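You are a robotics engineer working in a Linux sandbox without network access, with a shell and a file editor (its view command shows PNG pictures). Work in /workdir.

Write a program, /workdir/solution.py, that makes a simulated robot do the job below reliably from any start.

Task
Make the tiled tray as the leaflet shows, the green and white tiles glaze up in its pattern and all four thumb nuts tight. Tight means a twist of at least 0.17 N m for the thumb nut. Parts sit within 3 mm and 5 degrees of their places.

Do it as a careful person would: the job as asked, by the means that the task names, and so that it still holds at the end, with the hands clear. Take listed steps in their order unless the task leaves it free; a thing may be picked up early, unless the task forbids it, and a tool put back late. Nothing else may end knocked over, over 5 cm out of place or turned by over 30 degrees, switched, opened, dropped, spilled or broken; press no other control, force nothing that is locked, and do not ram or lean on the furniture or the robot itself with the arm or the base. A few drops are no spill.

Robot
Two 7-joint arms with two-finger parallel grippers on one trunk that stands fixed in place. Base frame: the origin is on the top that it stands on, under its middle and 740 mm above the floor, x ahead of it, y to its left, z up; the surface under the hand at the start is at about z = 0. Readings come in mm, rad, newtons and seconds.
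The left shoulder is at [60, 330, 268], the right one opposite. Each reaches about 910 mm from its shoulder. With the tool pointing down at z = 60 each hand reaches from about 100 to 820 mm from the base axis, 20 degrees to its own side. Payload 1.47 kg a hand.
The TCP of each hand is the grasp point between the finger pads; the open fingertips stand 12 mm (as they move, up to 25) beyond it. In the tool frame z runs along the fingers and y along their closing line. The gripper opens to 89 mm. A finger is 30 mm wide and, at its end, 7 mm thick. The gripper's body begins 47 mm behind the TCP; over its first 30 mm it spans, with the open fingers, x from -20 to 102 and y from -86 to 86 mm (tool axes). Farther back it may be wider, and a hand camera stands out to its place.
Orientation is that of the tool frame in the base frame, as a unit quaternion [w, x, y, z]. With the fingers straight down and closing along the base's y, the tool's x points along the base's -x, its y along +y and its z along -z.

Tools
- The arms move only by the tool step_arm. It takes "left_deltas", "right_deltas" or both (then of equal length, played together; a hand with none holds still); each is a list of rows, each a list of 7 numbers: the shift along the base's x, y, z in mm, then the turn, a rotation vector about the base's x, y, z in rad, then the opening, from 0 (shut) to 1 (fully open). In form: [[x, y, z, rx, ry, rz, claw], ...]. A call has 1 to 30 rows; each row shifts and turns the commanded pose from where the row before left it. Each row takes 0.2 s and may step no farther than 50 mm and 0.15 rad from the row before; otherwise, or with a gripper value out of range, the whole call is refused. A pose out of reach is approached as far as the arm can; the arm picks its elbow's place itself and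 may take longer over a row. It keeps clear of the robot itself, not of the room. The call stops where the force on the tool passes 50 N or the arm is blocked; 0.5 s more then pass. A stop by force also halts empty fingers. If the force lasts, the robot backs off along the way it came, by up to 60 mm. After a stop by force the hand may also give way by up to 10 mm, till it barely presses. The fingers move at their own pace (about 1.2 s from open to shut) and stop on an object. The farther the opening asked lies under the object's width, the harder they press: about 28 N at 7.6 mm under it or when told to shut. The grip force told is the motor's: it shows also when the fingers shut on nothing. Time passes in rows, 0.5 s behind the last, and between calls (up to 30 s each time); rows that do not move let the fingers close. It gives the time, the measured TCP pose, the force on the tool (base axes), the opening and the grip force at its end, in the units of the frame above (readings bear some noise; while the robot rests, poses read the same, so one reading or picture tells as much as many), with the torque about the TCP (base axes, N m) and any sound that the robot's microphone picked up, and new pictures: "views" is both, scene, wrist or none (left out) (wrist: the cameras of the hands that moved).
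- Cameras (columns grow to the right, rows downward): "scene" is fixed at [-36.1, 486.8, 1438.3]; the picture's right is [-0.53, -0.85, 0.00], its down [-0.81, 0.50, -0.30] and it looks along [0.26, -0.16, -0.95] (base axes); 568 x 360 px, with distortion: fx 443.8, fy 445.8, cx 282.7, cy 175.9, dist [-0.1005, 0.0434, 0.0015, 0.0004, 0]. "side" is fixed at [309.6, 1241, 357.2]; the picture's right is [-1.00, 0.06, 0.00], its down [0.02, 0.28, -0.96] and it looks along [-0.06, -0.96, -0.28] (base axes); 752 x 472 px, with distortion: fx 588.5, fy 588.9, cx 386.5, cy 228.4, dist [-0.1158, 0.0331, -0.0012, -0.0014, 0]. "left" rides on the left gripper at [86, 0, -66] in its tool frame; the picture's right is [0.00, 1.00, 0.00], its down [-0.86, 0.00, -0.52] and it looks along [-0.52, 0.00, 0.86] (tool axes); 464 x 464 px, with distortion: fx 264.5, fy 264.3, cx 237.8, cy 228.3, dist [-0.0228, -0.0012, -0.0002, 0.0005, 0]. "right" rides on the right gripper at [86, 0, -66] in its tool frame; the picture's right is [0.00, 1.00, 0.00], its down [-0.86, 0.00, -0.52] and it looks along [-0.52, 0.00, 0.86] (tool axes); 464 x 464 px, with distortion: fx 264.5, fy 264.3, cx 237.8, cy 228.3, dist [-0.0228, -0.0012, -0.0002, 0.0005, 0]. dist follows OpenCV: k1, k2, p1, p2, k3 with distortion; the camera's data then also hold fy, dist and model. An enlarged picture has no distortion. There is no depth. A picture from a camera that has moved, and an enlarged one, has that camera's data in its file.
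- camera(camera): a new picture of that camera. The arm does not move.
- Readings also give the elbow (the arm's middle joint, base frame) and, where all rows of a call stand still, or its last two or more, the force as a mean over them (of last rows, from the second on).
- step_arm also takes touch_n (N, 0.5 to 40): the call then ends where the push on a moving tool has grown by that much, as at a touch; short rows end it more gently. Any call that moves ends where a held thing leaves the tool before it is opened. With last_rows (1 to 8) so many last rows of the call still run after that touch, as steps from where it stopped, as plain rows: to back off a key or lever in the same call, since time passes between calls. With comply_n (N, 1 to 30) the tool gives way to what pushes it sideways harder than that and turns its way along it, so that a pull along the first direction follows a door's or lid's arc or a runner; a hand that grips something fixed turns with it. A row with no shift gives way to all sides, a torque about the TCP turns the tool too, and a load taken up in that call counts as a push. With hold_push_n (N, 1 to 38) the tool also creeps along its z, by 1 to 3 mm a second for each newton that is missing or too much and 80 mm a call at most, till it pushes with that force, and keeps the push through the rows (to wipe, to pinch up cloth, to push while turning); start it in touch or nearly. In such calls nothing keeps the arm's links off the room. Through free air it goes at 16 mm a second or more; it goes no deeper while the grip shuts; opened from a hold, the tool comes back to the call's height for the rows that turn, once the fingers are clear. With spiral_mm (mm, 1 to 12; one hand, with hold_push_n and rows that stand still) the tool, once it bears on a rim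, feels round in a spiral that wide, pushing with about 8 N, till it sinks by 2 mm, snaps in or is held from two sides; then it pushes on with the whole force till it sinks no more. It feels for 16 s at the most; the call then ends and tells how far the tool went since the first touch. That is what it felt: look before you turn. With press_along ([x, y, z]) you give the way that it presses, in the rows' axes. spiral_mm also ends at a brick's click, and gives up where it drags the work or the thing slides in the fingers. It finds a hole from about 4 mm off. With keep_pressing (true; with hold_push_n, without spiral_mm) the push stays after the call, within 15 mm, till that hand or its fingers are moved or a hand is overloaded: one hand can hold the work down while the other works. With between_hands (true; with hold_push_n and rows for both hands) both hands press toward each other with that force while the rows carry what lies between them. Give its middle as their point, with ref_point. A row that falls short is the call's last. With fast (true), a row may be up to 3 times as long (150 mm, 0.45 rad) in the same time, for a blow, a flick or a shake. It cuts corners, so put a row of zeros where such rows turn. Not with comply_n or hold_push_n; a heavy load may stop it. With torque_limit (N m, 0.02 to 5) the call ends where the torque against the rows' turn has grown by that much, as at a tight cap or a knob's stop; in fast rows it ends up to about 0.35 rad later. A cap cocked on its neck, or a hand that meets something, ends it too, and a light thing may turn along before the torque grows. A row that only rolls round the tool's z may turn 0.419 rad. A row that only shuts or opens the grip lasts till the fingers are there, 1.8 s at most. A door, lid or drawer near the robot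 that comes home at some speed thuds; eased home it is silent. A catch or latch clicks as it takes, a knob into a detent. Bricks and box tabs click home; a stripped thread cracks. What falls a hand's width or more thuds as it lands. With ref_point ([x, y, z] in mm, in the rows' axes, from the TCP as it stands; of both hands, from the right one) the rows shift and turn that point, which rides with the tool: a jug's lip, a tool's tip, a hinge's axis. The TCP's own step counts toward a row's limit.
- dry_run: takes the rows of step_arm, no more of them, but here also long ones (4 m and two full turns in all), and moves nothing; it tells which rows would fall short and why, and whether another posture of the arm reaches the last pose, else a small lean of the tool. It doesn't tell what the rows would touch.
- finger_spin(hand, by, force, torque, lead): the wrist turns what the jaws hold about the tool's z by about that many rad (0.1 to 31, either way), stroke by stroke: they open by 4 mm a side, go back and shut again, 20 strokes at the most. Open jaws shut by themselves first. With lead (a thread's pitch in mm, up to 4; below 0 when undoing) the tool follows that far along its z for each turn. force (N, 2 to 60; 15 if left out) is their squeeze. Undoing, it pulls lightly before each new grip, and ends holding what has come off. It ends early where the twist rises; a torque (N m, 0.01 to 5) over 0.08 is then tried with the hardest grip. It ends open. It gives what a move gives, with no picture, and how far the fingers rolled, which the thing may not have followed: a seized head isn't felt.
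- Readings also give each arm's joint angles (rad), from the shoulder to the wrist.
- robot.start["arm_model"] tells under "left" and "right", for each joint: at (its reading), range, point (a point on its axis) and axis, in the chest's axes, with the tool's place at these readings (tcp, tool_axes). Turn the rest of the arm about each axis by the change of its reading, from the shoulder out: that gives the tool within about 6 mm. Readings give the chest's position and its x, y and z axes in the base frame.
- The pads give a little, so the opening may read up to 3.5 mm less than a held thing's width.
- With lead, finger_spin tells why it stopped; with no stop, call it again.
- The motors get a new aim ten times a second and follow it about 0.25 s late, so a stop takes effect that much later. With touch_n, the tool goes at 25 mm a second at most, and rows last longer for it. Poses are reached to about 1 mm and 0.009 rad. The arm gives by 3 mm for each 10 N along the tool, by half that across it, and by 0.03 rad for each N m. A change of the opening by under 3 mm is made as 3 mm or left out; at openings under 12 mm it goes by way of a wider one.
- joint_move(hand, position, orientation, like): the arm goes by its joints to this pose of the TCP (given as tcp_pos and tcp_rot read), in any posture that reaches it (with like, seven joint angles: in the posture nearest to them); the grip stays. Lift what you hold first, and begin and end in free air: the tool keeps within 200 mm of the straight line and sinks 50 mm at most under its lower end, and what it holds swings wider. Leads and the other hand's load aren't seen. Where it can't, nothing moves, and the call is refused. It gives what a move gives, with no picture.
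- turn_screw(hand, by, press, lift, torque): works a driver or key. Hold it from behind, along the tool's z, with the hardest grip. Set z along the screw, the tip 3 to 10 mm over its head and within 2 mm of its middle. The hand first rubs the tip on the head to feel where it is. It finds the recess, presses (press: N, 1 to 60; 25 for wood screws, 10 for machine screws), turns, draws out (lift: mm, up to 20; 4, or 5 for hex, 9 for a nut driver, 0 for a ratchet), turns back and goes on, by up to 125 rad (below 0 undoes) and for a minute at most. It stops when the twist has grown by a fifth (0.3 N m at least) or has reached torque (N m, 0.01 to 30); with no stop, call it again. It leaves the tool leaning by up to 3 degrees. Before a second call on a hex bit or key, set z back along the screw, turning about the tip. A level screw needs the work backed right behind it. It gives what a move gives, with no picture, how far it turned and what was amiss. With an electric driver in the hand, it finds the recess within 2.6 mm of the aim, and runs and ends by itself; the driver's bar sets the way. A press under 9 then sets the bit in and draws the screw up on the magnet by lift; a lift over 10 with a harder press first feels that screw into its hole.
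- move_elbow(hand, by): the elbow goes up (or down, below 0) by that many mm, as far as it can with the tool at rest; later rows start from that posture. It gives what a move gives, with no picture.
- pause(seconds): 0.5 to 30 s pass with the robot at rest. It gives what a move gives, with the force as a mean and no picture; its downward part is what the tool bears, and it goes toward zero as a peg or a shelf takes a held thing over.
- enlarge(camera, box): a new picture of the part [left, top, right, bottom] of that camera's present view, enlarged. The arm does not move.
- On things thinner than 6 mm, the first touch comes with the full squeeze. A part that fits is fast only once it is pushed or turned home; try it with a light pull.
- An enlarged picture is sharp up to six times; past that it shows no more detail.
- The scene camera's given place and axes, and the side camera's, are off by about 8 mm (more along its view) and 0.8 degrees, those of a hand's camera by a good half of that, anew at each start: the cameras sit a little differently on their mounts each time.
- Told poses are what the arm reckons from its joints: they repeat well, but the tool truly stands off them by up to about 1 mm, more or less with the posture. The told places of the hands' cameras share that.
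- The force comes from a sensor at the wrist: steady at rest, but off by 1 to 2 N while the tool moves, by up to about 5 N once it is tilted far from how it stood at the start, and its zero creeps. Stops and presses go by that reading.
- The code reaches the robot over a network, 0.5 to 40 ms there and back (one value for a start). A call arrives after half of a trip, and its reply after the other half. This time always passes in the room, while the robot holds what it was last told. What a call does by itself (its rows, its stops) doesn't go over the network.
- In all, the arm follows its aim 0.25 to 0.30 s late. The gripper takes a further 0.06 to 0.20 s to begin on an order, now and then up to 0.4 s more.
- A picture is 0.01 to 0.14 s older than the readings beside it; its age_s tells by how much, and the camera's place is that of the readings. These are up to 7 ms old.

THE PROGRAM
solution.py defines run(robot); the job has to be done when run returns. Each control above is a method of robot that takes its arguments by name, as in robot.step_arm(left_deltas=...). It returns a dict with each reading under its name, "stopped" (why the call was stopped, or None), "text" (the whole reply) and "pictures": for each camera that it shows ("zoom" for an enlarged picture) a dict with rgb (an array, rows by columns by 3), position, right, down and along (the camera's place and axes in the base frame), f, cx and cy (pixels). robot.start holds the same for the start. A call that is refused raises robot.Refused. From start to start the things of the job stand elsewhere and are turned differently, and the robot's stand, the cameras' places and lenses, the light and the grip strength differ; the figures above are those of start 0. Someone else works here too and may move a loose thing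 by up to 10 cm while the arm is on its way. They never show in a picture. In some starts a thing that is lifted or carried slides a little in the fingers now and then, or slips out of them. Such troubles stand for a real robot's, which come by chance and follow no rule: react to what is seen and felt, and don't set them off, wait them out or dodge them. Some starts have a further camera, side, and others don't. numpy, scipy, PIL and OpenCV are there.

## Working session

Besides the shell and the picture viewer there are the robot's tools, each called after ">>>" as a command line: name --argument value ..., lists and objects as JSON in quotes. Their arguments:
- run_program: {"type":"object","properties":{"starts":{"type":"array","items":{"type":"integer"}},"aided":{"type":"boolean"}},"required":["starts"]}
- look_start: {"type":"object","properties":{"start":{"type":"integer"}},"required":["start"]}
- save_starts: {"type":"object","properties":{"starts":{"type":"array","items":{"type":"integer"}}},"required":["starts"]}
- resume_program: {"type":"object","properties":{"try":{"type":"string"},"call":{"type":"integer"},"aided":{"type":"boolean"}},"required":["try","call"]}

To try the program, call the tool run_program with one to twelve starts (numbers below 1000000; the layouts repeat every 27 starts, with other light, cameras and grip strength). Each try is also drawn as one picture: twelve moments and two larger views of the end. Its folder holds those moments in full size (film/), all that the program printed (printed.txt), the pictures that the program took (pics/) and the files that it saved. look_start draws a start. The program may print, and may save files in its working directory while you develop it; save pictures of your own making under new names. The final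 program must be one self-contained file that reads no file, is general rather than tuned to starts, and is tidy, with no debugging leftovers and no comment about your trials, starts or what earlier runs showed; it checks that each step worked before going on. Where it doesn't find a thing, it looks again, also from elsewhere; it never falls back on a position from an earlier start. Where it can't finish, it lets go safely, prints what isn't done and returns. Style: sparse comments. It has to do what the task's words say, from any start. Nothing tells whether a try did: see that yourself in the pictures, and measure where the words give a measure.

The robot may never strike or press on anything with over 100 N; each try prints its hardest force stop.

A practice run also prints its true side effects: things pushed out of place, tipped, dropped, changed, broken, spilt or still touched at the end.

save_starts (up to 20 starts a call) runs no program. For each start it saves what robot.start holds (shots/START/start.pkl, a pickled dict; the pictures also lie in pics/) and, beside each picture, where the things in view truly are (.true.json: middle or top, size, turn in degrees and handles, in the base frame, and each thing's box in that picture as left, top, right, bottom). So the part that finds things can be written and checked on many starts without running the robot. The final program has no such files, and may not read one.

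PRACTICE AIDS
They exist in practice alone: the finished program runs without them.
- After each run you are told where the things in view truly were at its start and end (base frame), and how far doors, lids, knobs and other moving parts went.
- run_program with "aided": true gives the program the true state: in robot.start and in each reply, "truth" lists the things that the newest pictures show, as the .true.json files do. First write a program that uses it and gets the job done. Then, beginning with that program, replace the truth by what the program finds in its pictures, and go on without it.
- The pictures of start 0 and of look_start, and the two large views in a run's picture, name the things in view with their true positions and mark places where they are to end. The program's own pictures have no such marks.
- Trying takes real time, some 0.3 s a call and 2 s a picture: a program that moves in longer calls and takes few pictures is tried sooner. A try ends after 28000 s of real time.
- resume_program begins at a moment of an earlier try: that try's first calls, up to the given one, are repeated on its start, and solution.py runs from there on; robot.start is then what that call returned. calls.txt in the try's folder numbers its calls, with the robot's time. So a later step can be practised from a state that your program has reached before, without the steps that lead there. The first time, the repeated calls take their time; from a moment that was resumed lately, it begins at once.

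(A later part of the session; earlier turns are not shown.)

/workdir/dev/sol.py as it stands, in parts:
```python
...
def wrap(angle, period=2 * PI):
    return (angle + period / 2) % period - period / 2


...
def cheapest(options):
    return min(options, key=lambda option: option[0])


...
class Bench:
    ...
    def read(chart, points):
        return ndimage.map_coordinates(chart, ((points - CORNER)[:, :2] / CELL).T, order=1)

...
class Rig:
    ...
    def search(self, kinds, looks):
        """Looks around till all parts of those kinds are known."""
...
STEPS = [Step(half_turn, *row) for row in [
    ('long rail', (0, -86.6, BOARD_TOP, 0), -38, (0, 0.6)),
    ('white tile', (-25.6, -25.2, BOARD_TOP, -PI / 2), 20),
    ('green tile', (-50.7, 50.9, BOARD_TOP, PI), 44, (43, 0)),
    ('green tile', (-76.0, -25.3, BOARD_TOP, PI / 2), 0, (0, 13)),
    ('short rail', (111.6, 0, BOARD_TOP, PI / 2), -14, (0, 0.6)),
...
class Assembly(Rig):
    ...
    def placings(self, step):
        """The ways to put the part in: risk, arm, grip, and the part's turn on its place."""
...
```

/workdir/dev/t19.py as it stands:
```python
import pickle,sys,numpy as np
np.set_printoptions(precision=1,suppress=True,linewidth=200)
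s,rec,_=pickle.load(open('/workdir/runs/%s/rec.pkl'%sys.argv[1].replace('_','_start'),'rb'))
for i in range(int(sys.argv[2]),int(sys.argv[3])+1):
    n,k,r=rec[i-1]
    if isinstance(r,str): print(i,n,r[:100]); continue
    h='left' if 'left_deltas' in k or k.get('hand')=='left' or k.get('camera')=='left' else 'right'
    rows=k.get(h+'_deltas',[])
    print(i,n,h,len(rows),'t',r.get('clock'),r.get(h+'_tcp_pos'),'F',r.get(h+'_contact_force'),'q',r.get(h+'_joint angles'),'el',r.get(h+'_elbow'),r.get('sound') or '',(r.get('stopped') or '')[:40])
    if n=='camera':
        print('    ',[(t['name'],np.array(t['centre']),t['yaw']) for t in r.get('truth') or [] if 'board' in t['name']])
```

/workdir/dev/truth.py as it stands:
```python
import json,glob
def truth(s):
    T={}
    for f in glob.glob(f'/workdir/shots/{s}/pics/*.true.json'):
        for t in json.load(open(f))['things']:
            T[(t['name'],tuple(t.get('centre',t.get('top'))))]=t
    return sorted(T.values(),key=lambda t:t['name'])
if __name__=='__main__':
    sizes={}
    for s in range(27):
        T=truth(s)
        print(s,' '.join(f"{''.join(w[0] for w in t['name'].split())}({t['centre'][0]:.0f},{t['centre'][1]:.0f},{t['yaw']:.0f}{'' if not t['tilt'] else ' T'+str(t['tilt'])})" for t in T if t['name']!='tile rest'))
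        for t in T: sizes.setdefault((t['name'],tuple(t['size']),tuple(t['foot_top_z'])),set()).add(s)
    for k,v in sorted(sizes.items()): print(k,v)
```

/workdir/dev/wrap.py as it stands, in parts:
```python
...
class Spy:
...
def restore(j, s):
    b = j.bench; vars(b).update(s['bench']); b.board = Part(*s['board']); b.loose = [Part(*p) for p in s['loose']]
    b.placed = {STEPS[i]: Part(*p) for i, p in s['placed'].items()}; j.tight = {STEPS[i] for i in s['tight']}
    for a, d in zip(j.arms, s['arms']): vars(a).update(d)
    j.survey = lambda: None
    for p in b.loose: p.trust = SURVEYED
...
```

```bash
cd /workdir && cat dev/fake.py
```

```text
import sys,pickle,time,os
os.environ['OMP_NUM_THREADS']=os.environ['OPENBLAS_NUM_THREADS']='1'
sys.path.insert(0,'/workdir'); time.sleep=lambda t:None
import solution as S
from solution import *
from truth import truth
cv2.setNumThreads(1)
COL={PLY:(205,172,105),WOOD:(150,98,58),BRASS:(160,115,30),GREEN:(30,85,28),WHITE:(205,205,205),TABLE:(180,135,135)}
class FArm(Arm):
    T=None
    def __init__(s,r,h): s.T=Arm(r,h).T; super().__init__(r,h)
class Robot:
    class Refused(Exception): pass
    def __init__(s,n,slips=()):
        s.start=pickle.load(open(f'/workdir/shots/{n}/start.pkl','rb')); s.clock=0; s.parts=[]; s.leaf=None; s.slips=set(slips); s.carries=0
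        for t in truth(n):
            T=pose(*t['centre'][:2],t['foot_top_z'][0],np.radians(t['yaw']))
            if t['name']=='leaflet': s.leaf=apply(T,[[-210,-96,0],[210,-96,0],[210,45,265],[-210,45,265]])
            elif t['name']!='tile rest': s.parts.append(Part(t['name'].replace('tray ',''),T))
        s.board=[p for p in s.parts if p.kind=='board'][0]
        b=Bench(); b.chart(View(s.start['pictures']['scene'])); s.top=b.cells[b.top]*[1,1,0]
        s.A={h:FArm(s,h) for h in('left','right')}
        for a in s.A.values(): a.open=88.8; a.F=0
    def reply(s,stop=None):
        r=dict(stopped=stop,clock=s.clock)
        for h,a in s.A.items():
            r.update({h+'_tcp_pos':a.T[:3,3].copy(),h+'_tcp_rot':np.roll(Rotation.from_matrix(a.T[:3,:3]).as_quat(),1),h+'_opening':a.open,h+'_grasp_force':20 if a.load else 0,h+'_contact_force':[0,0,a.F],h+'_torque':[0,0,0],h+'_elbow':a.joints(a.T)[1],h+'_joint angles':[0]*6+[-a.sense*a.polar(a.T)[3]]})
        return r
    def onstud(s,p): return p.material==BRASS and p.T[2,3]<36.5 and min(norm(apply(s.board.T,[u,v,0])[:2]-p.T[:2,3]) for u,v in STUDS)<2
    def floor(s,p): return 35.8 if s.onstud(p) else 10 if s.board.distance(p.centre*[1,1,0])<=0 else 0
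    def move_elbow(s,**k): return s.reply()
    def step_arm(s,left_deltas=None,right_deltas=None,touch_n=None,**k):
        a=s.A['left' if left_deltas else 'right']; rows=left_deltas or right_deltas; s.clock+=.5
        for r in rows:
            if len(rows)>30 or norm(r[:3])>50 or norm(r[3:6])>(.419 if norm(r[:2])<.1 else .15) or not 0<=r[6]<=1: raise s.Refused(str(r))
        for r in rows:
            s.clock+=.2; T=advanced(a.T,r[:6]); g=r[6]*88.8; a.F=0; p=a.load
            tip=apply(T,[0,a.open/2+3,tip_reach(a.open)]); under=[q for q in s.parts if q.distance(tip)<0 and q is not p]
            if touch_n and r[2]<0 and (under or p and (T@a.grasp)[2,3]<s.floor(Part(p.kind,T@a.grasp))): return s.reply("as much as was asked row's line")
            for q in under:
                for o in s.parts if q is s.board else [q]:
                    if o is q or abs(o.T[2,3]-10)<.5: o.T=pose(*r[:2])@o.T
            a.T=T
            if p and (getattr(p,'fix',0) or s.onstud(p)):
                if not getattr(p,'fix',0): p.fix=1; p.T[2,3]=35.7
                p.T[2,3]=max(30,p.T[2,3]+.9*r[5]/6.28); a.F=-3*max((T@a.grasp)[2,3]-p.T[2,3],0)
            elif p: p.T=T@a.grasp
            slip=False
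            if p and norm(r[:2])>5: s.carries+=1; slip=s.carries in s.slips
            if p and (g>p.size[1] or slip):
                a.load=None
                if not getattr(p,'fix',0): p.T=pose(*p.T[:2,3],s.floor(p),yaw_of(p.T))
                if slip: a.open=g; return s.reply('left the tool')
            if not a.load:
                was,a.open=a.open,g
                for q in s.parts:
                    if q is not s.board and g<q.size[1]<was and q.distance(apply(T,[0,0,21]))<0: a.load,a.grasp,a.open=q,inv(T)@q.T,q.size[1]-.4
        return s.reply()
    def finger_spin(s,hand,by,**k):
        a=s.A[hand]; a.load=None; a.open=32; s.clock+=8; p=min((p for p in s.parts if p.material==BRASS),key=lambda p:norm(p.centre-a.T[:3,3]))
        a.T=a.T@pose(yaw=by); p.T[2,3]=max(30,p.T[2,3]-by/6.28); return s.reply('torque asked for' if p.T[2,3]<=30 else None)
    def camera(s,camera):
        pic=dict(s.start['pictures'][camera])
        if camera!='scene':
            a=s.A[camera]; C=a.T@a.mount; pic.update(position=C[:3,3],right=C[:3,0],down=C[:3,1],along=C[:3,2],dist=np.zeros(5)); im=np.full((928,928,3),90,np.uint8)
            def poly(P,c):
                q=(P-C[:3,3])@C[:3,:3]; q=q[q[:,2]>8]
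                if len(q)>2: cv2.fillConvexPoly(im,cv2.convexHull(((q[:,:2]/q[:,2:]*[pic['f'],pic['fy']]+[pic['cx'],pic['cy']])*16-4).astype(np.int32)),tuple(map(int,c)),8,3)
            poly(s.top,COL[TABLE])
            for p in sorted(s.parts,key=lambda p:p.T[2,3]+p.size[2]+(p.kind=='short rail')*.5):
                if p.material==BRASS:
                    poly(apply(p.T,np.r_[RING*10.5+[0,0,4.5],RING*10.5+[0,0,15.5]]),COL[BRASS]); poly(apply(p.T,RING*3.1+[0,0,16]),(50,35,10))
                else:
                    for b in p.body: poly(apply(p.T,box_points([b],1000)),np.array(COL[p.material])*(.45 if p.is_tile else 1))
                    if p.is_tile: poly(apply(p.T,box_points([(-50,-24.5,8,50,24.5,8)],1000)),COL[p.material])
            if s.leaf is not None: poly(s.leaf,COL[WHITE])
            pic['rgb']=cv2.resize(im,(464,464),interpolation=cv2.INTER_AREA)
        return dict(pictures={camera:pic},truth=[dict(name=p.kind,centre=p.centre,yaw=np.degrees(yaw_of(p.T)),tilt=0) for p in s.parts])
if __name__=='__main__':
    n=int(sys.argv[1]); os.makedirs(f'/workdir/runs/f_start{n}',exist_ok=True); os.chdir(f'/workdir/runs/f_start{n}'); S.DEV['steps']=int(os.environ.get('STEPS',0)); print(n,end=' '); S.run(Robot(n,map(int,sys.argv[2:])))
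```

```bash
cd /workdir && cat > dev/t22.py <<'E'
import sys,glob,pickle,zlib,os
src=open('/workdir/dev/sol.py').read()+open('/workdir/dev/wrap.py').read()
exec(src)
class R: Refused=Exception
def load(d,call=None):
    global SPY,OUT
    s,rec,_=pickle.load(open(d+'/rec.pkl','rb')); st=pickle.load(open(d+'/states.pkl','rb'))
    k=min(st) if call is None else max(c for c in st if c<=call)
    r=R(); r.start=s; SPY=Spy(r); OUT=open(os.devnull,'w'); j=Assembly(SPY); restore(j,pickle.loads(zlib.decompress(st[k]))); return j
if __name__=='__main__':
    done=set()
    for d in sorted(glob.glob('/workdir/runs/0[12][12567]_*'),reverse=True):
        L=int(d.split('start')[1])%27
        if L in done or not os.path.exists(d+'/states.pkl'): continue
        try: j=load(d)
        except Exception as e: continue
        done.add(L)
        print('%2d'%L,' '.join('%s%.1f'%(w[1].name[0],w[0]) if w[0]>.25 else w[1].name[0]+'   ' for w in (cheapest(j.placings(s)) for s in STEPS)))
E
python3 dev/t22.py | sort -n
```

```text
 0 l    l3.3 l    l0.3 r    l    l    l    l    l    l0.6 l    l0.5 r0.4
 1 l    l    l    l0.7 l    l    l    r    r    l    l3.4 l    l    l   
 2 l    l    l    l    l5.9 l1.0 l    l    l0.8 r    l0.7 l    l1.7 l10.3
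 3 l    l    l    l    l4.6 l3.3 r    l    l0.6 r0.5 l1.4 r    l1.3 l1.4
 4 l    l    r    l    l1.4 l    r1.2 r    r    r    r0.8 l14.8 r    l0.5
 5 l    l    r1.8 l    l39.0 l1.0 l20.3 l    l    l30.2 l    l10.3 r    l23.2
 6 r    l    l    r    l    l3.6 r    r    l0.6 r    r1.5 r    r1.9 l   
 7 l    l    l0.5 l    l17.5 l    r2.5 l    l    l7.6 l    r1.0 l    l10.1
 8 l    l    l    l    l    l0.4 l    l    l    l    l0.7 r    r0.3 l   
 9 r    r    r    r    r    r    r    r    r    r    r    r    r    l   
10 l3.5 l    r1.6 l    l0.8 r    r0.4 l    l    l    l    l11.8 r    l1.5
11 r    r    r    r    l    l0.3 r    r    r    r    r1.3 r    l3.0 l   
12 l    l    r    r    r    l0.8 r    l    r0.4 r    l0.6 r    l0.5 r   
13 l    r    r    r0.3 l    r    r    r1.3 l    r    l1.7 r    r    l   
14 l    l    l    l    r    l0.8 l    l    l    l    l    l    l2.9 l   
15 l    l    l    l    r    l0.3 l    l    l    l    l    r    l1.7 l   
16 l    r    r    r    l15.4 l    r    r    r    l1.1 l    l2.8 r    l21.0
17 l    l    l    l    r    l    l    l    l    l    r2.5 l    l    l   
18 r0.9 l    r1.8 l    l    r    r1.8 l    l    r    r    l19.4 l    l   
19 l    l0.3 l    r1.4 r    l    l    r    r    l    l1.4 r    l    r0.7
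20 l    l    l0.3 l    r    l3.1 l    l    r    l    r    l    l1.5 r   
21 l    l    r    l    r    l    l    l    l    l    l    r    l    l   
22 l    r    r    l    l1.1 l    r    l0.3 l    r    l5.2 l    r    r0.3
23 l    l    r0.4 l    l12.6 l    l15.9 l    l    l16.0 l    l22.6 l    l2.7
24 l    l    r    l    l    r    r    l    l    l    r0.4 l7.4 l    l0.9
25 l    l    l    l    l22.4 l    r1.7 l    l    l4.6 l    r    l    l19.4
26 l    l    r    r    l8.4 l0.9 r    l    l    l    l0.7 r    r    l11.4
```

```bash
cd /workdir && python3 - <<'E'
import glob,re,numpy as np
for f in sorted(glob.glob('runs/0[12][2567]_*/out.txt')):
    y={'L':[],'R':[]}; x={'L':[],'R':[]}
    for l in open(f):
        m=re.search(r'gauge_load (.) .*grasp\(([-\d.]+),([-\d.]+)',l)
        if m: y[m[1]].append(float(m[3]))
    o={h:round(float(np.median(v)),1) for h,v in y.items() if v}
    if o and max(map(abs,o.values()))>.9: print(f[5:16],o)
E
dev/lg 022_32 0 40 unwind | cut -c1-140; dev/lg 022_36 44 60 | cut -c1-140;  dev/lg 022_36 160 262 "unwind\|track\|free_hands" | sed 's/q35.*//' | cut -c1-130
```

```text
015_start13 {'L': -0.2, 'R': -1.1}
015_start21 {'L': -0.9, 'R': 1.4}
016_start19 {'L': -1.4, 'R': 0.2}
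017_start19 {'L': -1.4, 'R': -0.2}
017_start7/ {'L': 1.1, 'R': 0.2}
022_start32 {'L': 0.8, 'R': -3.7}
5 find_board
5 go L (290.3,422.6,300.0|-112.6) r248 roll0.8 rows15 risk 0.01 max 0.02 q35 [-0. -0.] elb 3
7 track 20 -> True ['0.99/1.00/0.30'] b(252.4,350.0,0.0|9.9) 
8 calibrate L
8 go L (282.5,422.7,300.0|-112.4) r241 roll0.8 rows1 risk 0.01 max 0.01 q35 [0.2 0.2] elb 78
10 go L (331.1,350.1,300.0|-179.9) r272 roll-0.1 rows9 risk 0.00 max 0.00 q35 [0.2 0.2] elb 77
12 go L (282.1,277.1,300.0|112.2) r228 roll-1.0 rows9 risk 0.12 max 0.12 q35 [0.2 0.1] elb 54
12 go R (384.8,-229.5,330.0|-88.3) r340 roll1.3 rows12 risk 0.02 max 0.06 q35 [ 0.1 -0. ] elb 1
15 go L (299.9,302.1,170.0|134.8) r242 roll-0.7 rows3 risk 0.00 max 0.06 q35 [0.1 0.1] elb 36
17 mount [ 5.3 4. 4.5 -0.6 -3.3 -3.9] 0.99 b(253.7,343.2,0.0|10.1) 
17 + new sr(99.4,39.6,0.0|92.8) 
17 + new tn(221.9,123.0,0.0|89.7) 
17 + new gt(107.1,521.0,12.0|27.1) 
17 + new tn(397.6,121.5,0.0|90.8) 
17 + new wt(339.1,620.7,12.0|167.8) 
17 + new gt(322.0,540.3,12.0|168.0) 
17 - gone gt(107.1,521.0,12.0|27.1) 
17 + new gt(107.4,520.5,12.0|27.5) 
18 calibrate R
18 go R (173.4,132.8,300.0|69.1) r477 roll3.0 rows20 risk 1.38 max 1.38 q35 [-0.1 -0. ] elb 13
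18 go L (340.6,522.0,330.0|175.7) r340 roll-0.7 rows7 risk 0.00 max 0.00 q35 [0.2 0.1] elb 37
21 go R (315.6,204.5,300.0|114.1) r592 roll-2.3 rows40 risk 0.12 max 0.54 q35 [0.3 0. ] elb 1
24 go R (314.6,204.0,300.0|113.7) r592 roll-2.3 rows1 risk 0.12 max 0.12 q35 [ 0.3 -0.1] elb 23
26 go R (302.5,296.7,170.0|136.4) r672 roll-2.0 rows4 risk 0.13 max 0.13 q35 [ 0.3 -0.1] elb 22
26 go L (271.3,596.3,330.0|-166.7) r340 roll-0.7 rows3 risk 0.00 max 0.00 q35 [-0.1 -0.1] elb 18
31 mount [-3.1 -8.2 0.8 -2.2 -0.5 -5.8] 0.70 b(258.8,345.2,0.0|10.2) 
31 + new lr(90.2,183.4,0.0|2.7) 
31 + new tn(287.9,38.3,0.0|-176.0) 
32 go L (568.7,183.0,300.0|58.3) r529 roll-1.8 rows17 risk 0.06 max 0.06 q35 [-0.2 -0.1] elb 38
32 go R (384.8,-229.5,330.0|122.7) r340 roll-1.3 rows15 risk 0.02 max 0.09 q35 [ 0. -0.] elb 1
35 go L (567.4,282.3,300.0|80.8) r510 roll-1.6 rows3 risk 0.04 max 0.05 q35 [ 0.2 -0. ] elb 8
37 go L (497.8,172.3,300.0|81.1) r465 roll-1.4 rows3 risk 0.02 max 0.03 q35 [ 0.1 -0. ] elb 3
39 go L (241.9,492.6,300.0|-143.9) r244 roll-0.1 rows17 risk 0.00 max 0.02 q35 [0.2 0. ] elb 4
45 + new sr(843.4,30.9,0.0|7.9) 
45 + new tn(822.0,183.7,0.0|-176.6) 
45 go R (646.4,-176.9,300.0|56.6) r606 roll-2.4 rows16 risk 0.14 max 7.52 q35 [-0.3 -0.2] elb 104
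45 go L (310.0,329.9,330.0|105.5) r250 roll-1.3 rows15 risk 0.02 max 0.49 q35 [-0. 0.] elb 2
48 + new lr(776.3,-55.0,0.0|169.4) 
48 go L (161.7,-38.7,300.0|60.8) r382 roll-0.8 rows12 risk 0.01 max 0.01 q35 [-0.1 -0.1] elb 32
48 go R (384.8,-229.6,330.0|122.7) r340 roll-1.3 rows9 risk 0.02 max 0.11 q35 [ 0. -0.] elb 1
52 unwind -> None [ 1.3 -0.3 0. 2.2 0. 1.3 -0.8] (161.5,-38.5,300.1|60.7 t0.5)
53 - gone gt(358.8,89.1,12.0|112.2) 
53 + new gt(360.2,90.6,12.0|112.0) 
53 + new gt(208.3,29.1,12.0|112.1) 
53 put_in S0
53 pick R lr(741.6,-114.9,0.0|179.2) (-38.0,0.0,31.4|-0.0) 3.14 36.00
53 go R (703.6,-114.4,101.4|-0.8) r679 roll2.8 rows30 risk 0.71 max 0.71 q35 [0. 0.] elb 6
53 go L (310.0,329.9,330.0|135.3) r250 roll-0.8 rows12 risk 0.01 max 0.01 q35 [0. 0.] elb 4
54 STOP step_arm stopped in row 9 (left hand): the arm was blocked
55 MISHAP the left hand did not get to its aim
55 free_hands
55 go R (468.5,-176.7,170.0|122.5) r436 roll-1.4 rows5 risk 0.02 max 0.02 q35 [0. 0.] elb 6
55 go L (400.0,329.9,330.0|135.8) r340 roll-0.8 rows8 risk 0.01 max 0.01 q35 [-0.1 -0. ] elb 12
58 unwind -> None [ 0.1 -0.5 -0. 2.2 -0. 1.4 -0.8] (400.5,330.7,329.2|135.4 t0.4)
60 track -> True ['1.00/1.00/0.12'] b(457.4,-159.2,0.0|-0.7) 
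60 go R (468.3,-176.2,170.0|122.5) r436 roll-1.4 rows1 risk 0.02 max 0.02 q35 [0.1 0. ] elb 2
161 go R (229.0,-76.9,108.5|-113.2) r304 roll0.2 rows18 risk 0.14 max 0.41 
163 go R (237.2,-75.3,108.5|-45.2) r310 roll1.4 rows9 risk 0.34 max 0.40 
165 rummage [view] thumb nut -> [-0.09481482 tn(171.0,-131.0,18.4|-0.0)] 
165 RECOG 0.45 tn(175.3,-126.3,15.7|-96.1 t58.7) None 
165 examine -> False clutter 0
165 pick R wt(53.0,-153.2,12.0|107.4) (20.0,0.0,25.1|-0.0) 0 67.00
165 go R (47.0,-134.1,107.1|107.4) r196 roll-2.9 rows27 risk 4.65 max 4.65 
169 KEY right hand  row 1 (row 1: the arm would meet the robot's body; short by 11.0 mm and 0.0 rad)
170 KEY right hand  row 1 (row 1: the arm would meet the robot's body; short by 3.0 mm and 0.0 rad)
170 MISHAP the right hand did not get to its aim
171 go R (463.6,-179.5,170.0|107.6) r431 roll-1.6 rows14 risk 0.03 max 2.21 
173 go R (625.5,-42.6,300.0|-4.7) r634 roll2.6 rows31 risk 0.36 max 0.36 
176 rummage [view] green tile -> [2.9605948e-16 gt(926.9,152.0,12.6|176.5)] 
176 go R (246.1,-30.1,300.0|-117.3) r353 roll0.1 rows15 risk 0.00 max 0.15 
178 - gone wt(52.5,-153.7,12.0|107.8) 
178 + new wt(51.8,-154.9,12.0|107.8) 
178 + new gt(209.1,-104.5,12.0|107.7) 
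178 examine wt(51.8,-154.9,12.0|107.8)
178 go R (196.6,-109.1,300.0|-162.4) r260 roll-0.7 rows6 risk 0.14 max 0.14 
182 go R (167.6,-56.6,300.0|-139.7) r294 roll-0.5 rows3 risk 0.07 max 0.11 
184 go R (-99.6,-142.7,300.0|-4.6) r246 roll0.8 rows18 risk 0.12 max 6.44 
184 go L (298.8,256.0,330.0|126.5) r250 roll-0.6 rows3 risk 0.00 max 0.00 
186 KEY right hand  row 9 (row 9: the arm would meet the other arm; short by 25.0 mm and 0.105 rad)
187 MISHAP the right hand did not get to its aim
187 go R (476.7,-159.2,170.0|-177.1) r450 roll-0.3 rows11 risk 0.00 max 0.00 
187 go L (400.0,329.9,330.0|144.0) r340 roll-0.6 rows3 risk 0.00 max 0.00 
190 examine wt(51.8,-154.9,12.0|107.8)
190 go R (203.5,-147.6,300.0|-177.2) r232 roll-0.9 rows8 risk 0.23 max 0.23 
192 go R (153.9,-42.5,300.0|-132.3) r303 roll-0.4 rows6 risk 0.05 max 0.16 
194 go R (-100.0,-161.7,300.0|2.5) r232 roll0.9 rows18 risk 0.55 max 6.64 
194 go L (384.8,229.4,330.0|126.9) r340 roll-0.6 rows3 risk 0.00 max 0.00 
196 KEY right hand  row 11 (row 11: the arm would meet the robot's body; short by 12.0 mm and 0.052 rad)
197 MISHAP the right hand did not get to its aim
197 go R (474.3,-149.2,170.0|-147.4) r452 roll0.2 rows13 risk 0.00 max 4.11 
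197 go L (310.0,329.9,330.0|144.2) r250 roll-0.6 rows3 risk 0.00 max 0.00 
202 examine wt(51.8,-154.9,12.0|107.8)
202 go R (201.5,-129.2,300.0|-170.2) r246 roll-0.8 rows8 risk 0.16 max 0.16 
204 go R (180.2,-73.9,300.0|-147.7) r283 roll-0.6 rows3 risk 0.09 max 0.15 
206 go R (-96.5,-122.1,300.0|-12.5) r260 roll0.7 rows18 risk 0.60 max 10.18 
207 KEY right hand  row 13 (row 13: the arm would meet the robot's body; short by 15.0 mm and 0.087 rad)
208 MISHAP the right hand did not get to its aim
208 go R (471.4,-145.1,170.0|-133.4) r451 roll0.4 rows11 risk 0.00 max 0.23 
210 examine wt(51.8,-154.9,12.0|107.8)
210 go R (190.4,-92.7,300.0|-155.8) r271 roll-0.6 rows8 risk 0.11 max 0.11 
212 go R (156.1,-44.5,300.0|-133.4) r301 roll-0.4 rows3 risk 0.06 max 0.10 
214 go R (-100.0,-159.6,300.0|1.8) r234 roll0.8 rows18 risk 1.21 max 6.32 
214 go L (384.8,229.4,330.0|126.7) r340 roll-0.6 rows3 risk 0.00 max 0.00 
216 KEY right hand  row 11 (row 11: the arm would meet the robot's body; short by 12.0 mm and 0.035 rad)
217 MISHAP the right hand did not get to its aim
217 go R (474.8,-148.7,170.0|-148.0) r453 roll0.1 rows13 risk 0.00 max 3.88 
217 go L (310.0,329.9,330.0|143.9) r250 roll-0.6 rows3 risk 0.00 max 0.00 
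222 examine wt(51.8,-154.9,12.0|107.8)
222 go R (201.7,-130.4,300.0|-170.7) r245 roll-0.8 rows8 risk 0.16 max 0.16 
224 go R (180.7,-74.7,300.0|-148.1) r283 roll-0.6 rows3 risk 0.09 max 0.14 
226 go R (-96.2,-120.5,300.0|-13.1) r261 roll0.7 rows18 risk 1.23 max 8.22 
227 KEY right hand  row 11 (row 11: the arm would meet the robot's body; short by 25.0 mm and 0.105 rad)
228 MISHAP the right hand did not get to its aim
228 go R (475.1,-149.2,170.0|-148.9) r453 roll0.1 rows10 risk 0.00 max 0.06 
230 examine wt(51.8,-154.9,12.0|107.8)
230 go R (201.9,-131.9,300.0|-171.3) r244 roll-0.8 rows8 risk 0.16 max 0.16 
232 go R (181.8,-76.5,300.0|-148.9) r281 roll-0.6 rows3 risk 0.09 max 0.14 
234 go R (142.5,-33.1,300.0|-126.6) r308 roll-0.4 rows3 risk 0.35 max 0.35 
236 rummage [view] white tile -> [0.9492105 wt(47.8,-158.9,2.6|104.3)] 
236 RECOG 0.97 wt(52.2,-154.5,12.2|108.2 t5.6) None 
236 examine -> True clutter 43
236 examine gt(209.1,-104.5,12.0|107.7)
236 go R (214.0,-105.8,136.5|165.9) r272 roll-1.2 rows9 risk 0.03 max 0.06 
238 go R (212.1,-100.4,136.5|-126.6) r276 roll-0.1 rows9 risk 0.01 max 0.02 
240 go R (204.1,-103.3,136.5|-13.8) r269 roll1.9 rows15 risk 0.26 max 0.26 
242 rummage [view] green tile -> [0.8778456 gt(208.1,-102.5,12.6|104.3)] 
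242 RECOG 0.83 gt(209.3,-103.4,12.2|107.9 t4.3) None 
242 examine -> True clutter 56
242 go R (447.1,-142.5,170.0|-58.8) r430 roll1.7 rows7 risk 0.03 max 0.03 
246 put_in S3
246 move_aside wt(52.2,-154.5,12.2|108.2 t5.6) [[R (-20.0,0.0,25.1|-0.0)]]
246 loosen wt(52.2,-154.5,12.2|108.2 t5.6)
246 drag wt(52.2,-154.5,12.2|108.2 t5.6) (56.0,-165.9,12.3|108.2 t5.6)
246 go R (49.2,-155.1,73.1|18.2 t5.6) r175 roll1.8 rows13 risk 5.60 max 5.60 
249 touch (49.2,-155.1,43.0|18.2 t5.6) 4 -> 1.57 F[-0.6 -0.2 -0.2] dev[ 1.1 0.6 -0.2] open56.1
251 KEY right hand  row 3 (row 3: joint 2, 4 at its end (1 is at the shoulder); short by 5.0 mm and 0.0 rad)
252 MISHAP neither hand can take the white tile
252 go R (444.4,-143.4,170.0|-49.6) r427 roll1.8 rows13 risk 0.03 max 4.79 
256 examine wt(56.0,-165.9,12.3|108.2 t5.6)
256 go R (199.9,-118.8,300.0|-161.9) r253 roll-0.7 rows15 risk 0.14 max 0.14 
260 go R (170.7,-66.9,300.0|-139.3) r286 roll-0.5 rows3 risk 0.09 max 0.13 
```

```bash
cd /workdir && dev/lg 022_36 262 345 "unwind\|track\|free_hands\|rummage\|go [LR] (.*,3[03]0.0|" | sed 's/q35.*//' | cut -c1-130; grep -c MISHAP runs/022_start36/out.txt; grep -h "pick.*wt(5" -A1 runs/01[56]_start9/out.txt | sed 's/  */ /g; s/q35.*//' | cut -c1-130; python3 dev/t19.py 022_36 48 55 | cut -c1-220
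```

```text
266 RECOG 0.98 wt(54.8,-156.4,11.6|108.7 t4.5) None 
266 examine -> True clutter 32
266 go R (477.5,-160.0,170.0|175.7) r451 roll-0.5 rows9 risk 0.00 max 0.03 
268 put_in S3
268 move_aside wt(54.8,-156.4,11.6|108.7 t4.5) [[R (-20.0,0.0,25.1|-0.0)]]
268 loosen wt(54.8,-156.4,11.6|108.7 t4.5)
268 drag wt(54.8,-156.4,11.6|108.7 t4.5) (49.5,-167.2,11.0|108.7 t4.5)
268 go R (52.4,-156.9,72.8|-161.3 t4.5) r173 roll-1.3 rows14 risk 6.10 max 6.10 
271 touch (52.4,-156.9,42.5|-161.3 t4.5) 4 -> 1.73 F[-0.5 0.1 -0.1] dev[ 0.2 0.6 -0.9] open56.1
273 KEY right hand  row 2 (row 2: joint 4 at its end (1 is at the shoulder); short by 4.0 mm and 0.0 rad)
274 MISHAP neither hand can take the white tile
274 go R (470.7,-175.6,170.0|131.2) r439 roll-1.2 rows14 risk 0.01 max 3.94 
278 examine wt(49.5,-167.2,11.0|108.7 t4.5)
286 RECOG 0.98 wt(54.1,-156.9,11.1|109.0 t6.2) None 
286 examine -> True clutter 39
286 go R (477.0,-161.7,170.0|176.4) r450 roll-0.4 rows10 risk 0.00 max 0.01 
288 put_in S3
288 move_aside wt(54.1,-156.9,11.1|109.0 t6.2) [[R (-20.0,0.0,25.1|-0.0)]]
288 loosen wt(54.1,-156.9,11.1|109.0 t6.2)
288 drag wt(54.1,-156.9,11.1|109.0 t6.2) (48.9,-167.7,10.3|109.0 t6.2)
288 go R (50.9,-157.6,73.3|-161.1 t6.2) r173 roll-1.3 rows14 risk 6.92 max 6.92 
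292 touch (50.9,-157.6,41.9|-161.1 t6.2) 4 -> 2.83 F[-0.9 0.2 -0.2] dev[0. 0.9 0.3] open56.1
294 KEY right hand  row 2 (row 2: joint 4 at its end (1 is at the shoulder); short by 5.0 mm and 0.0 rad)
295 MISHAP neither hand can take the white tile
296 go R (471.0,-175.5,170.0|131.6) r439 roll-1.2 rows14 risk 0.01 max 4.40 
300 examine wt(48.9,-167.7,10.3|109.0 t6.2)
308 RECOG 0.98 wt(53.3,-157.6,11.1|109.5 t6.0) None 
308 examine -> True clutter 41
308 go R (477.0,-161.7,170.0|176.5) r450 roll-0.4 rows10 risk 0.00 max 0.01 
310 put_in S3
310 move_aside wt(53.3,-157.6,11.1|109.5 t6.0) [[R (-20.0,0.0,25.1|-0.0)]]
310 loosen wt(53.3,-157.6,11.1|109.5 t6.0)
310 drag wt(53.3,-157.6,11.1|109.5 t6.0) (48.1,-168.4,10.3|109.5 t6.0)
310 go R (50.1,-158.1,73.5|19.4 t6.0) r172 roll1.9 rows26 risk 6.86 max 6.86 
314 touch (50.1,-158.1,41.9|19.4 t6.0) 4 -> 3.14 F[-0.7 0. 0.1] dev[-0.3 1. 3.2] open56.1
314 MISHAP the white tile is not at the height that was expected
315 go R (443.9,-145.3,170.0|-48.0) r426 roll1.9 rows13 risk 0.03 max 4.96 
319 examine wt(53.3,-157.6,11.1|109.5 t6.0)
329 RECOG 0.98 wt(53.6,-157.4,11.4|109.0 t5.2) None 
329 examine -> True clutter 34
329 go R (477.3,-159.7,170.0|176.9) r451 roll-0.4 rows10 risk 0.00 max 0.00 
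331 put_in S3
331 move_aside wt(53.6,-157.4,11.4|109.0 t5.2) [[R (-20.0,0.0,25.1|-0.0)]]
331 loosen wt(53.6,-157.4,11.4|109.0 t5.2)
331 drag wt(53.6,-157.4,11.4|109.0 t5.2) (61.4,-180.1,11.6|109.0 t5.2)
331 go R (50.8,-158.1,72.8|-161.0 t5.2) r172 roll-1.3 rows14 risk 7.66 max 7.66 
335 touch (50.8,-158.1,42.3|-161.0 t5.2) 4 -> 2.23 F[-0.8 0.4 -0.5] dev[0.7 0.6 0. ] open56.1
337 KEY right hand  row 1 (row 1: joint 4 at its end (1 is at the shoulder); short by 4.0 mm and 0.0 rad)
337 MISHAP the right hand did not get to its aim
338 go R (471.0,-175.5,170.0|131.5) r439 roll-1.2 rows14 risk 0.01 max 4.30 
342 examine wt(53.6,-157.4,11.4|109.0 t5.2)
14
 139 211 pick R wt(53.5,-152.9,12.1|107.9) (20.0,0.0,25.1|-0.0) 0 67.00
 139 211 go R (47.4,-133.9,107.2|107.9) r197 roll-2.9 rows14 risk 3.76 max 3.76 
--
 146 223 pick L wt(53.3,-153.4,12.0|107.9) (20.0,0.0,25.1|-0.0) 0 67.00
 146 223 go L (47.1,-134.4,107.1|107.9) r464 roll0.3 rows18 risk 4.16 max 4.16 
48 camera right 0 t None None F None q None el None  
     []
49 step_arm right 9 t 86.3 [384.8, -229.3, 328.7] F [0.1, 0.0, 0.2] q [0.258, -0.471, 0.038, 2.199, 0.009, 1.414, 1.295] el [-24.1, -350.1, 553.1]  
50 step_arm left 12 t 90.0 [162.5, -37.7, 299.6] F [0.1, 0.2, -0.3] q [0.661, -0.389, 0.539, 2.159, 0.197, 1.33, -0.963] el [-11.2, 350.9, 555.9]  
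51 step_arm left 1 t 91.5 [161.6, -38.1, 299.7] F [0.2, 0.0, -0.3] q [0.661, -0.389, 0.541, 2.159, 0.197, 1.33, -0.962] el [-11.2, 350.9, 555.9]  
52 joint_move left 0 t 92.9 [161.5, -38.5, 300.1] F [-0.2, -0.2, -0.1] q [1.267, -0.326, 0.035, 2.162, 0.003, 1.307, -0.785] el [45.0, 372.0, 562.1]  
53 camera left 0 t None None F None q None el None  
     []
54 step_arm left 12 t 96.9 [318.8, 166.6, 315.6] F [-0.1, -0.1, -0.1] q [0.895, -0.611, -0.248, 2.316, -0.138, 1.429, -0.635] el [-8.9, 437.2, 537.2]  stopped in row 9 (left hand): the arm wa
55 step_arm left 6 t 98.7 [255.7, 40.3, 308.1] F [-0.2, 0.3, -0.2] q [1.082, -0.442, -0.082, 2.234, -0.044, 1.349, -0.731] el [27.1, 401.2, 555.0]  
```

View /workdir/runs/022_start36/film/00_0s.png

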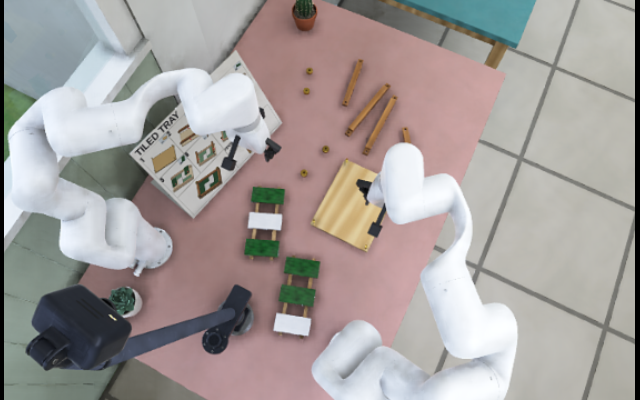

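```bash
cd /workdir && cat dev/t17.py; cd dev; python3 t17.py 022_36 165 | tail -3; cd ..; dev/lg 022_36 345 400 "unwind\|track\|free_hands\|rummage\|go [LR] (.*,3[03]0.0|" | sed 's/q35.*//' | cut -c1-130 | head -20
```

```text
import sys,pickle,zlib
sys.path.insert(0,'/workdir/dev')
from sol import *
run,call=sys.argv[1].replace('_','_start'),int(sys.argv[2])
s,rec,_=pickle.load(open(f'/workdir/runs/{run}/rec.pkl','rb'))
S=pickle.load(open(f'/workdir/runs/{run}/states.pkl','rb')); st=pickle.loads(zlib.decompress(S[max(k for k in S if k<=call)]))
def px(p): return (int((800-p[1])/2.5),int((1000-p[0])/2.5))
ims=[]
for z in (50,130):
    g=np.stack(np.meshgrid(1000-np.arange(480)*2.5,800-np.arange(640)*2.5,[z],indexing='ij'),-1)[:,:,0]
    b=Bench();vars(b).update(st['bench']);h=b.hazard(g)
    im=np.dstack([np.where(h>0,60,np.where(h>-28,170,230))]*3).astype(np.uint8).copy()
    for k,T in [st['board']]+st['loose']:
        cv2.polylines(im,[cv2.convexHull(np.array([px(p) for p in Part(k,T).points(1000)]))],True,(0,128,0))
    for c in map(int,sys.argv[2:]):
        n,k,r=rec[c-1]; key=[x for x in k if 'deltas' in x][0]; hand=key.split('_')[0]
        p0=[x[2] for x in rec[:c-1] if hand+'_tcp_pos' in x[2]][-1][hand+'_tcp_pos']
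        P=np.cumsum([p0]+[x[:3] for x in k[key]],0)
        for p in P: cv2.circle(im,px(p),2,(0,0,255),-1)
        if z==50: print(P[::4].round().tolist())
    ims.append(im)
sc=np.asarray(s['pictures']['scene']['rgb'])[...,::-1]
cv2.imwrite('/workdir/dev/a.png',np.vstack([np.hstack(ims),np.hstack([sc,np.zeros((sc.shape[0],1280-sc.shape[1],3),np.uint8)])]))
350 RECOG 0.98 wt(53.6,-157.4,11.5|109.0 t4.3) None 
350 examine -> True clutter 35
350 go R (476.6,-161.9,170.0|176.5) r449 roll-0.4 rows10 risk 0.00 max 0.00 
352 put_in S3
352 move_aside wt(53.6,-157.4,12.0|109.0) [[R (-20.0,0.0,25.1|-0.0)]]
352 pick R wt(53.6,-157.4,12.0|109.0) (25.1,0.0,28.1|-0.0 t14.3) 3.14 67.00
352 go R (56.2,-164.8,108.0|-71.0 t14.3) r165 roll0.3 rows17 risk 3.56 max 3.56 
357 touch (64.0,-179.5,40.1|-71.4 t14.3) 0 -> -0.23 F[-0.8 0.3 -0.8] dev[ 0.2 -0.5 3.1] open66.6
359 set_aside R [[R (-20.0,0.0,25.1|-0.0)]] []
360 gauge_load R -> ['0.62/0.72/0.10', '0.62/0.72/0.10', '0.62/0.72/0.10'] grasp(-32.6,0.9,-19.9|0.2 t14.6) 
360 go R (84.5,92.3,87.7|-161.4 t14.6) r423 roll-1.2 rows19 risk 0.11 max 4.78 
363 touch (84.5,92.3,27.4|-161.4 t14.6) 6 -> 0.77 F[-0.5 -0.7 0.1] dev[ 0.2 1.4 -2.1] open49.0
366 pick L wt(110.3,101.3,0.0|-161.4) (20.0,0.0,25.1|-0.0) 0 67.00
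366 go L (91.3,94.9,95.1|-161.4) r237 roll1.8 rows22 risk 0.05 max 0.05 
372 touch (92.3,96.3,25.1|-161.7) 0 -> 0.46 F[-0.9 0.5 -0.8] dev[-0.1 0. -2.7] open67.3
374 go L (462.2,-136.1,85.1|89.0) r616 roll-0.7 rows17 risk 0.04 max 0.09 
377 gauge_load L -> ['0.58/0.68/0.17', '0.58/0.68/0.17', '0.47/0.67/0.27'] grasp(-19.6,-0.2,-25.5|-0.1) 
382 touch (482.8,-117.0,35.4|88.7) 3 -> 0.27 F[-1.1 0.8 -0.3] dev[0.2 0.2 3.1] open49.3
383 gauge_load L -> ['1.00/0.51/0.50'] grasp(-19.6,-0.2,-25.6|-0.0) 
384 go R (470.8,-175.4,170.0|135.3) r439 roll-1.1 rows7 risk 0.01 max 0.25 Traceback (most recent call last):
  File "/workdir/dev/t17.py", line 16, in <module>
    n,k,r=rec[c-1]; key=[x for x in k if 'deltas' in x][0]; hand=key.split('_')[0]
                        ~~~~~~~~~~~~~~~~~~~~~~~~~~~~~~~^^^
IndexError: list index out of range
```

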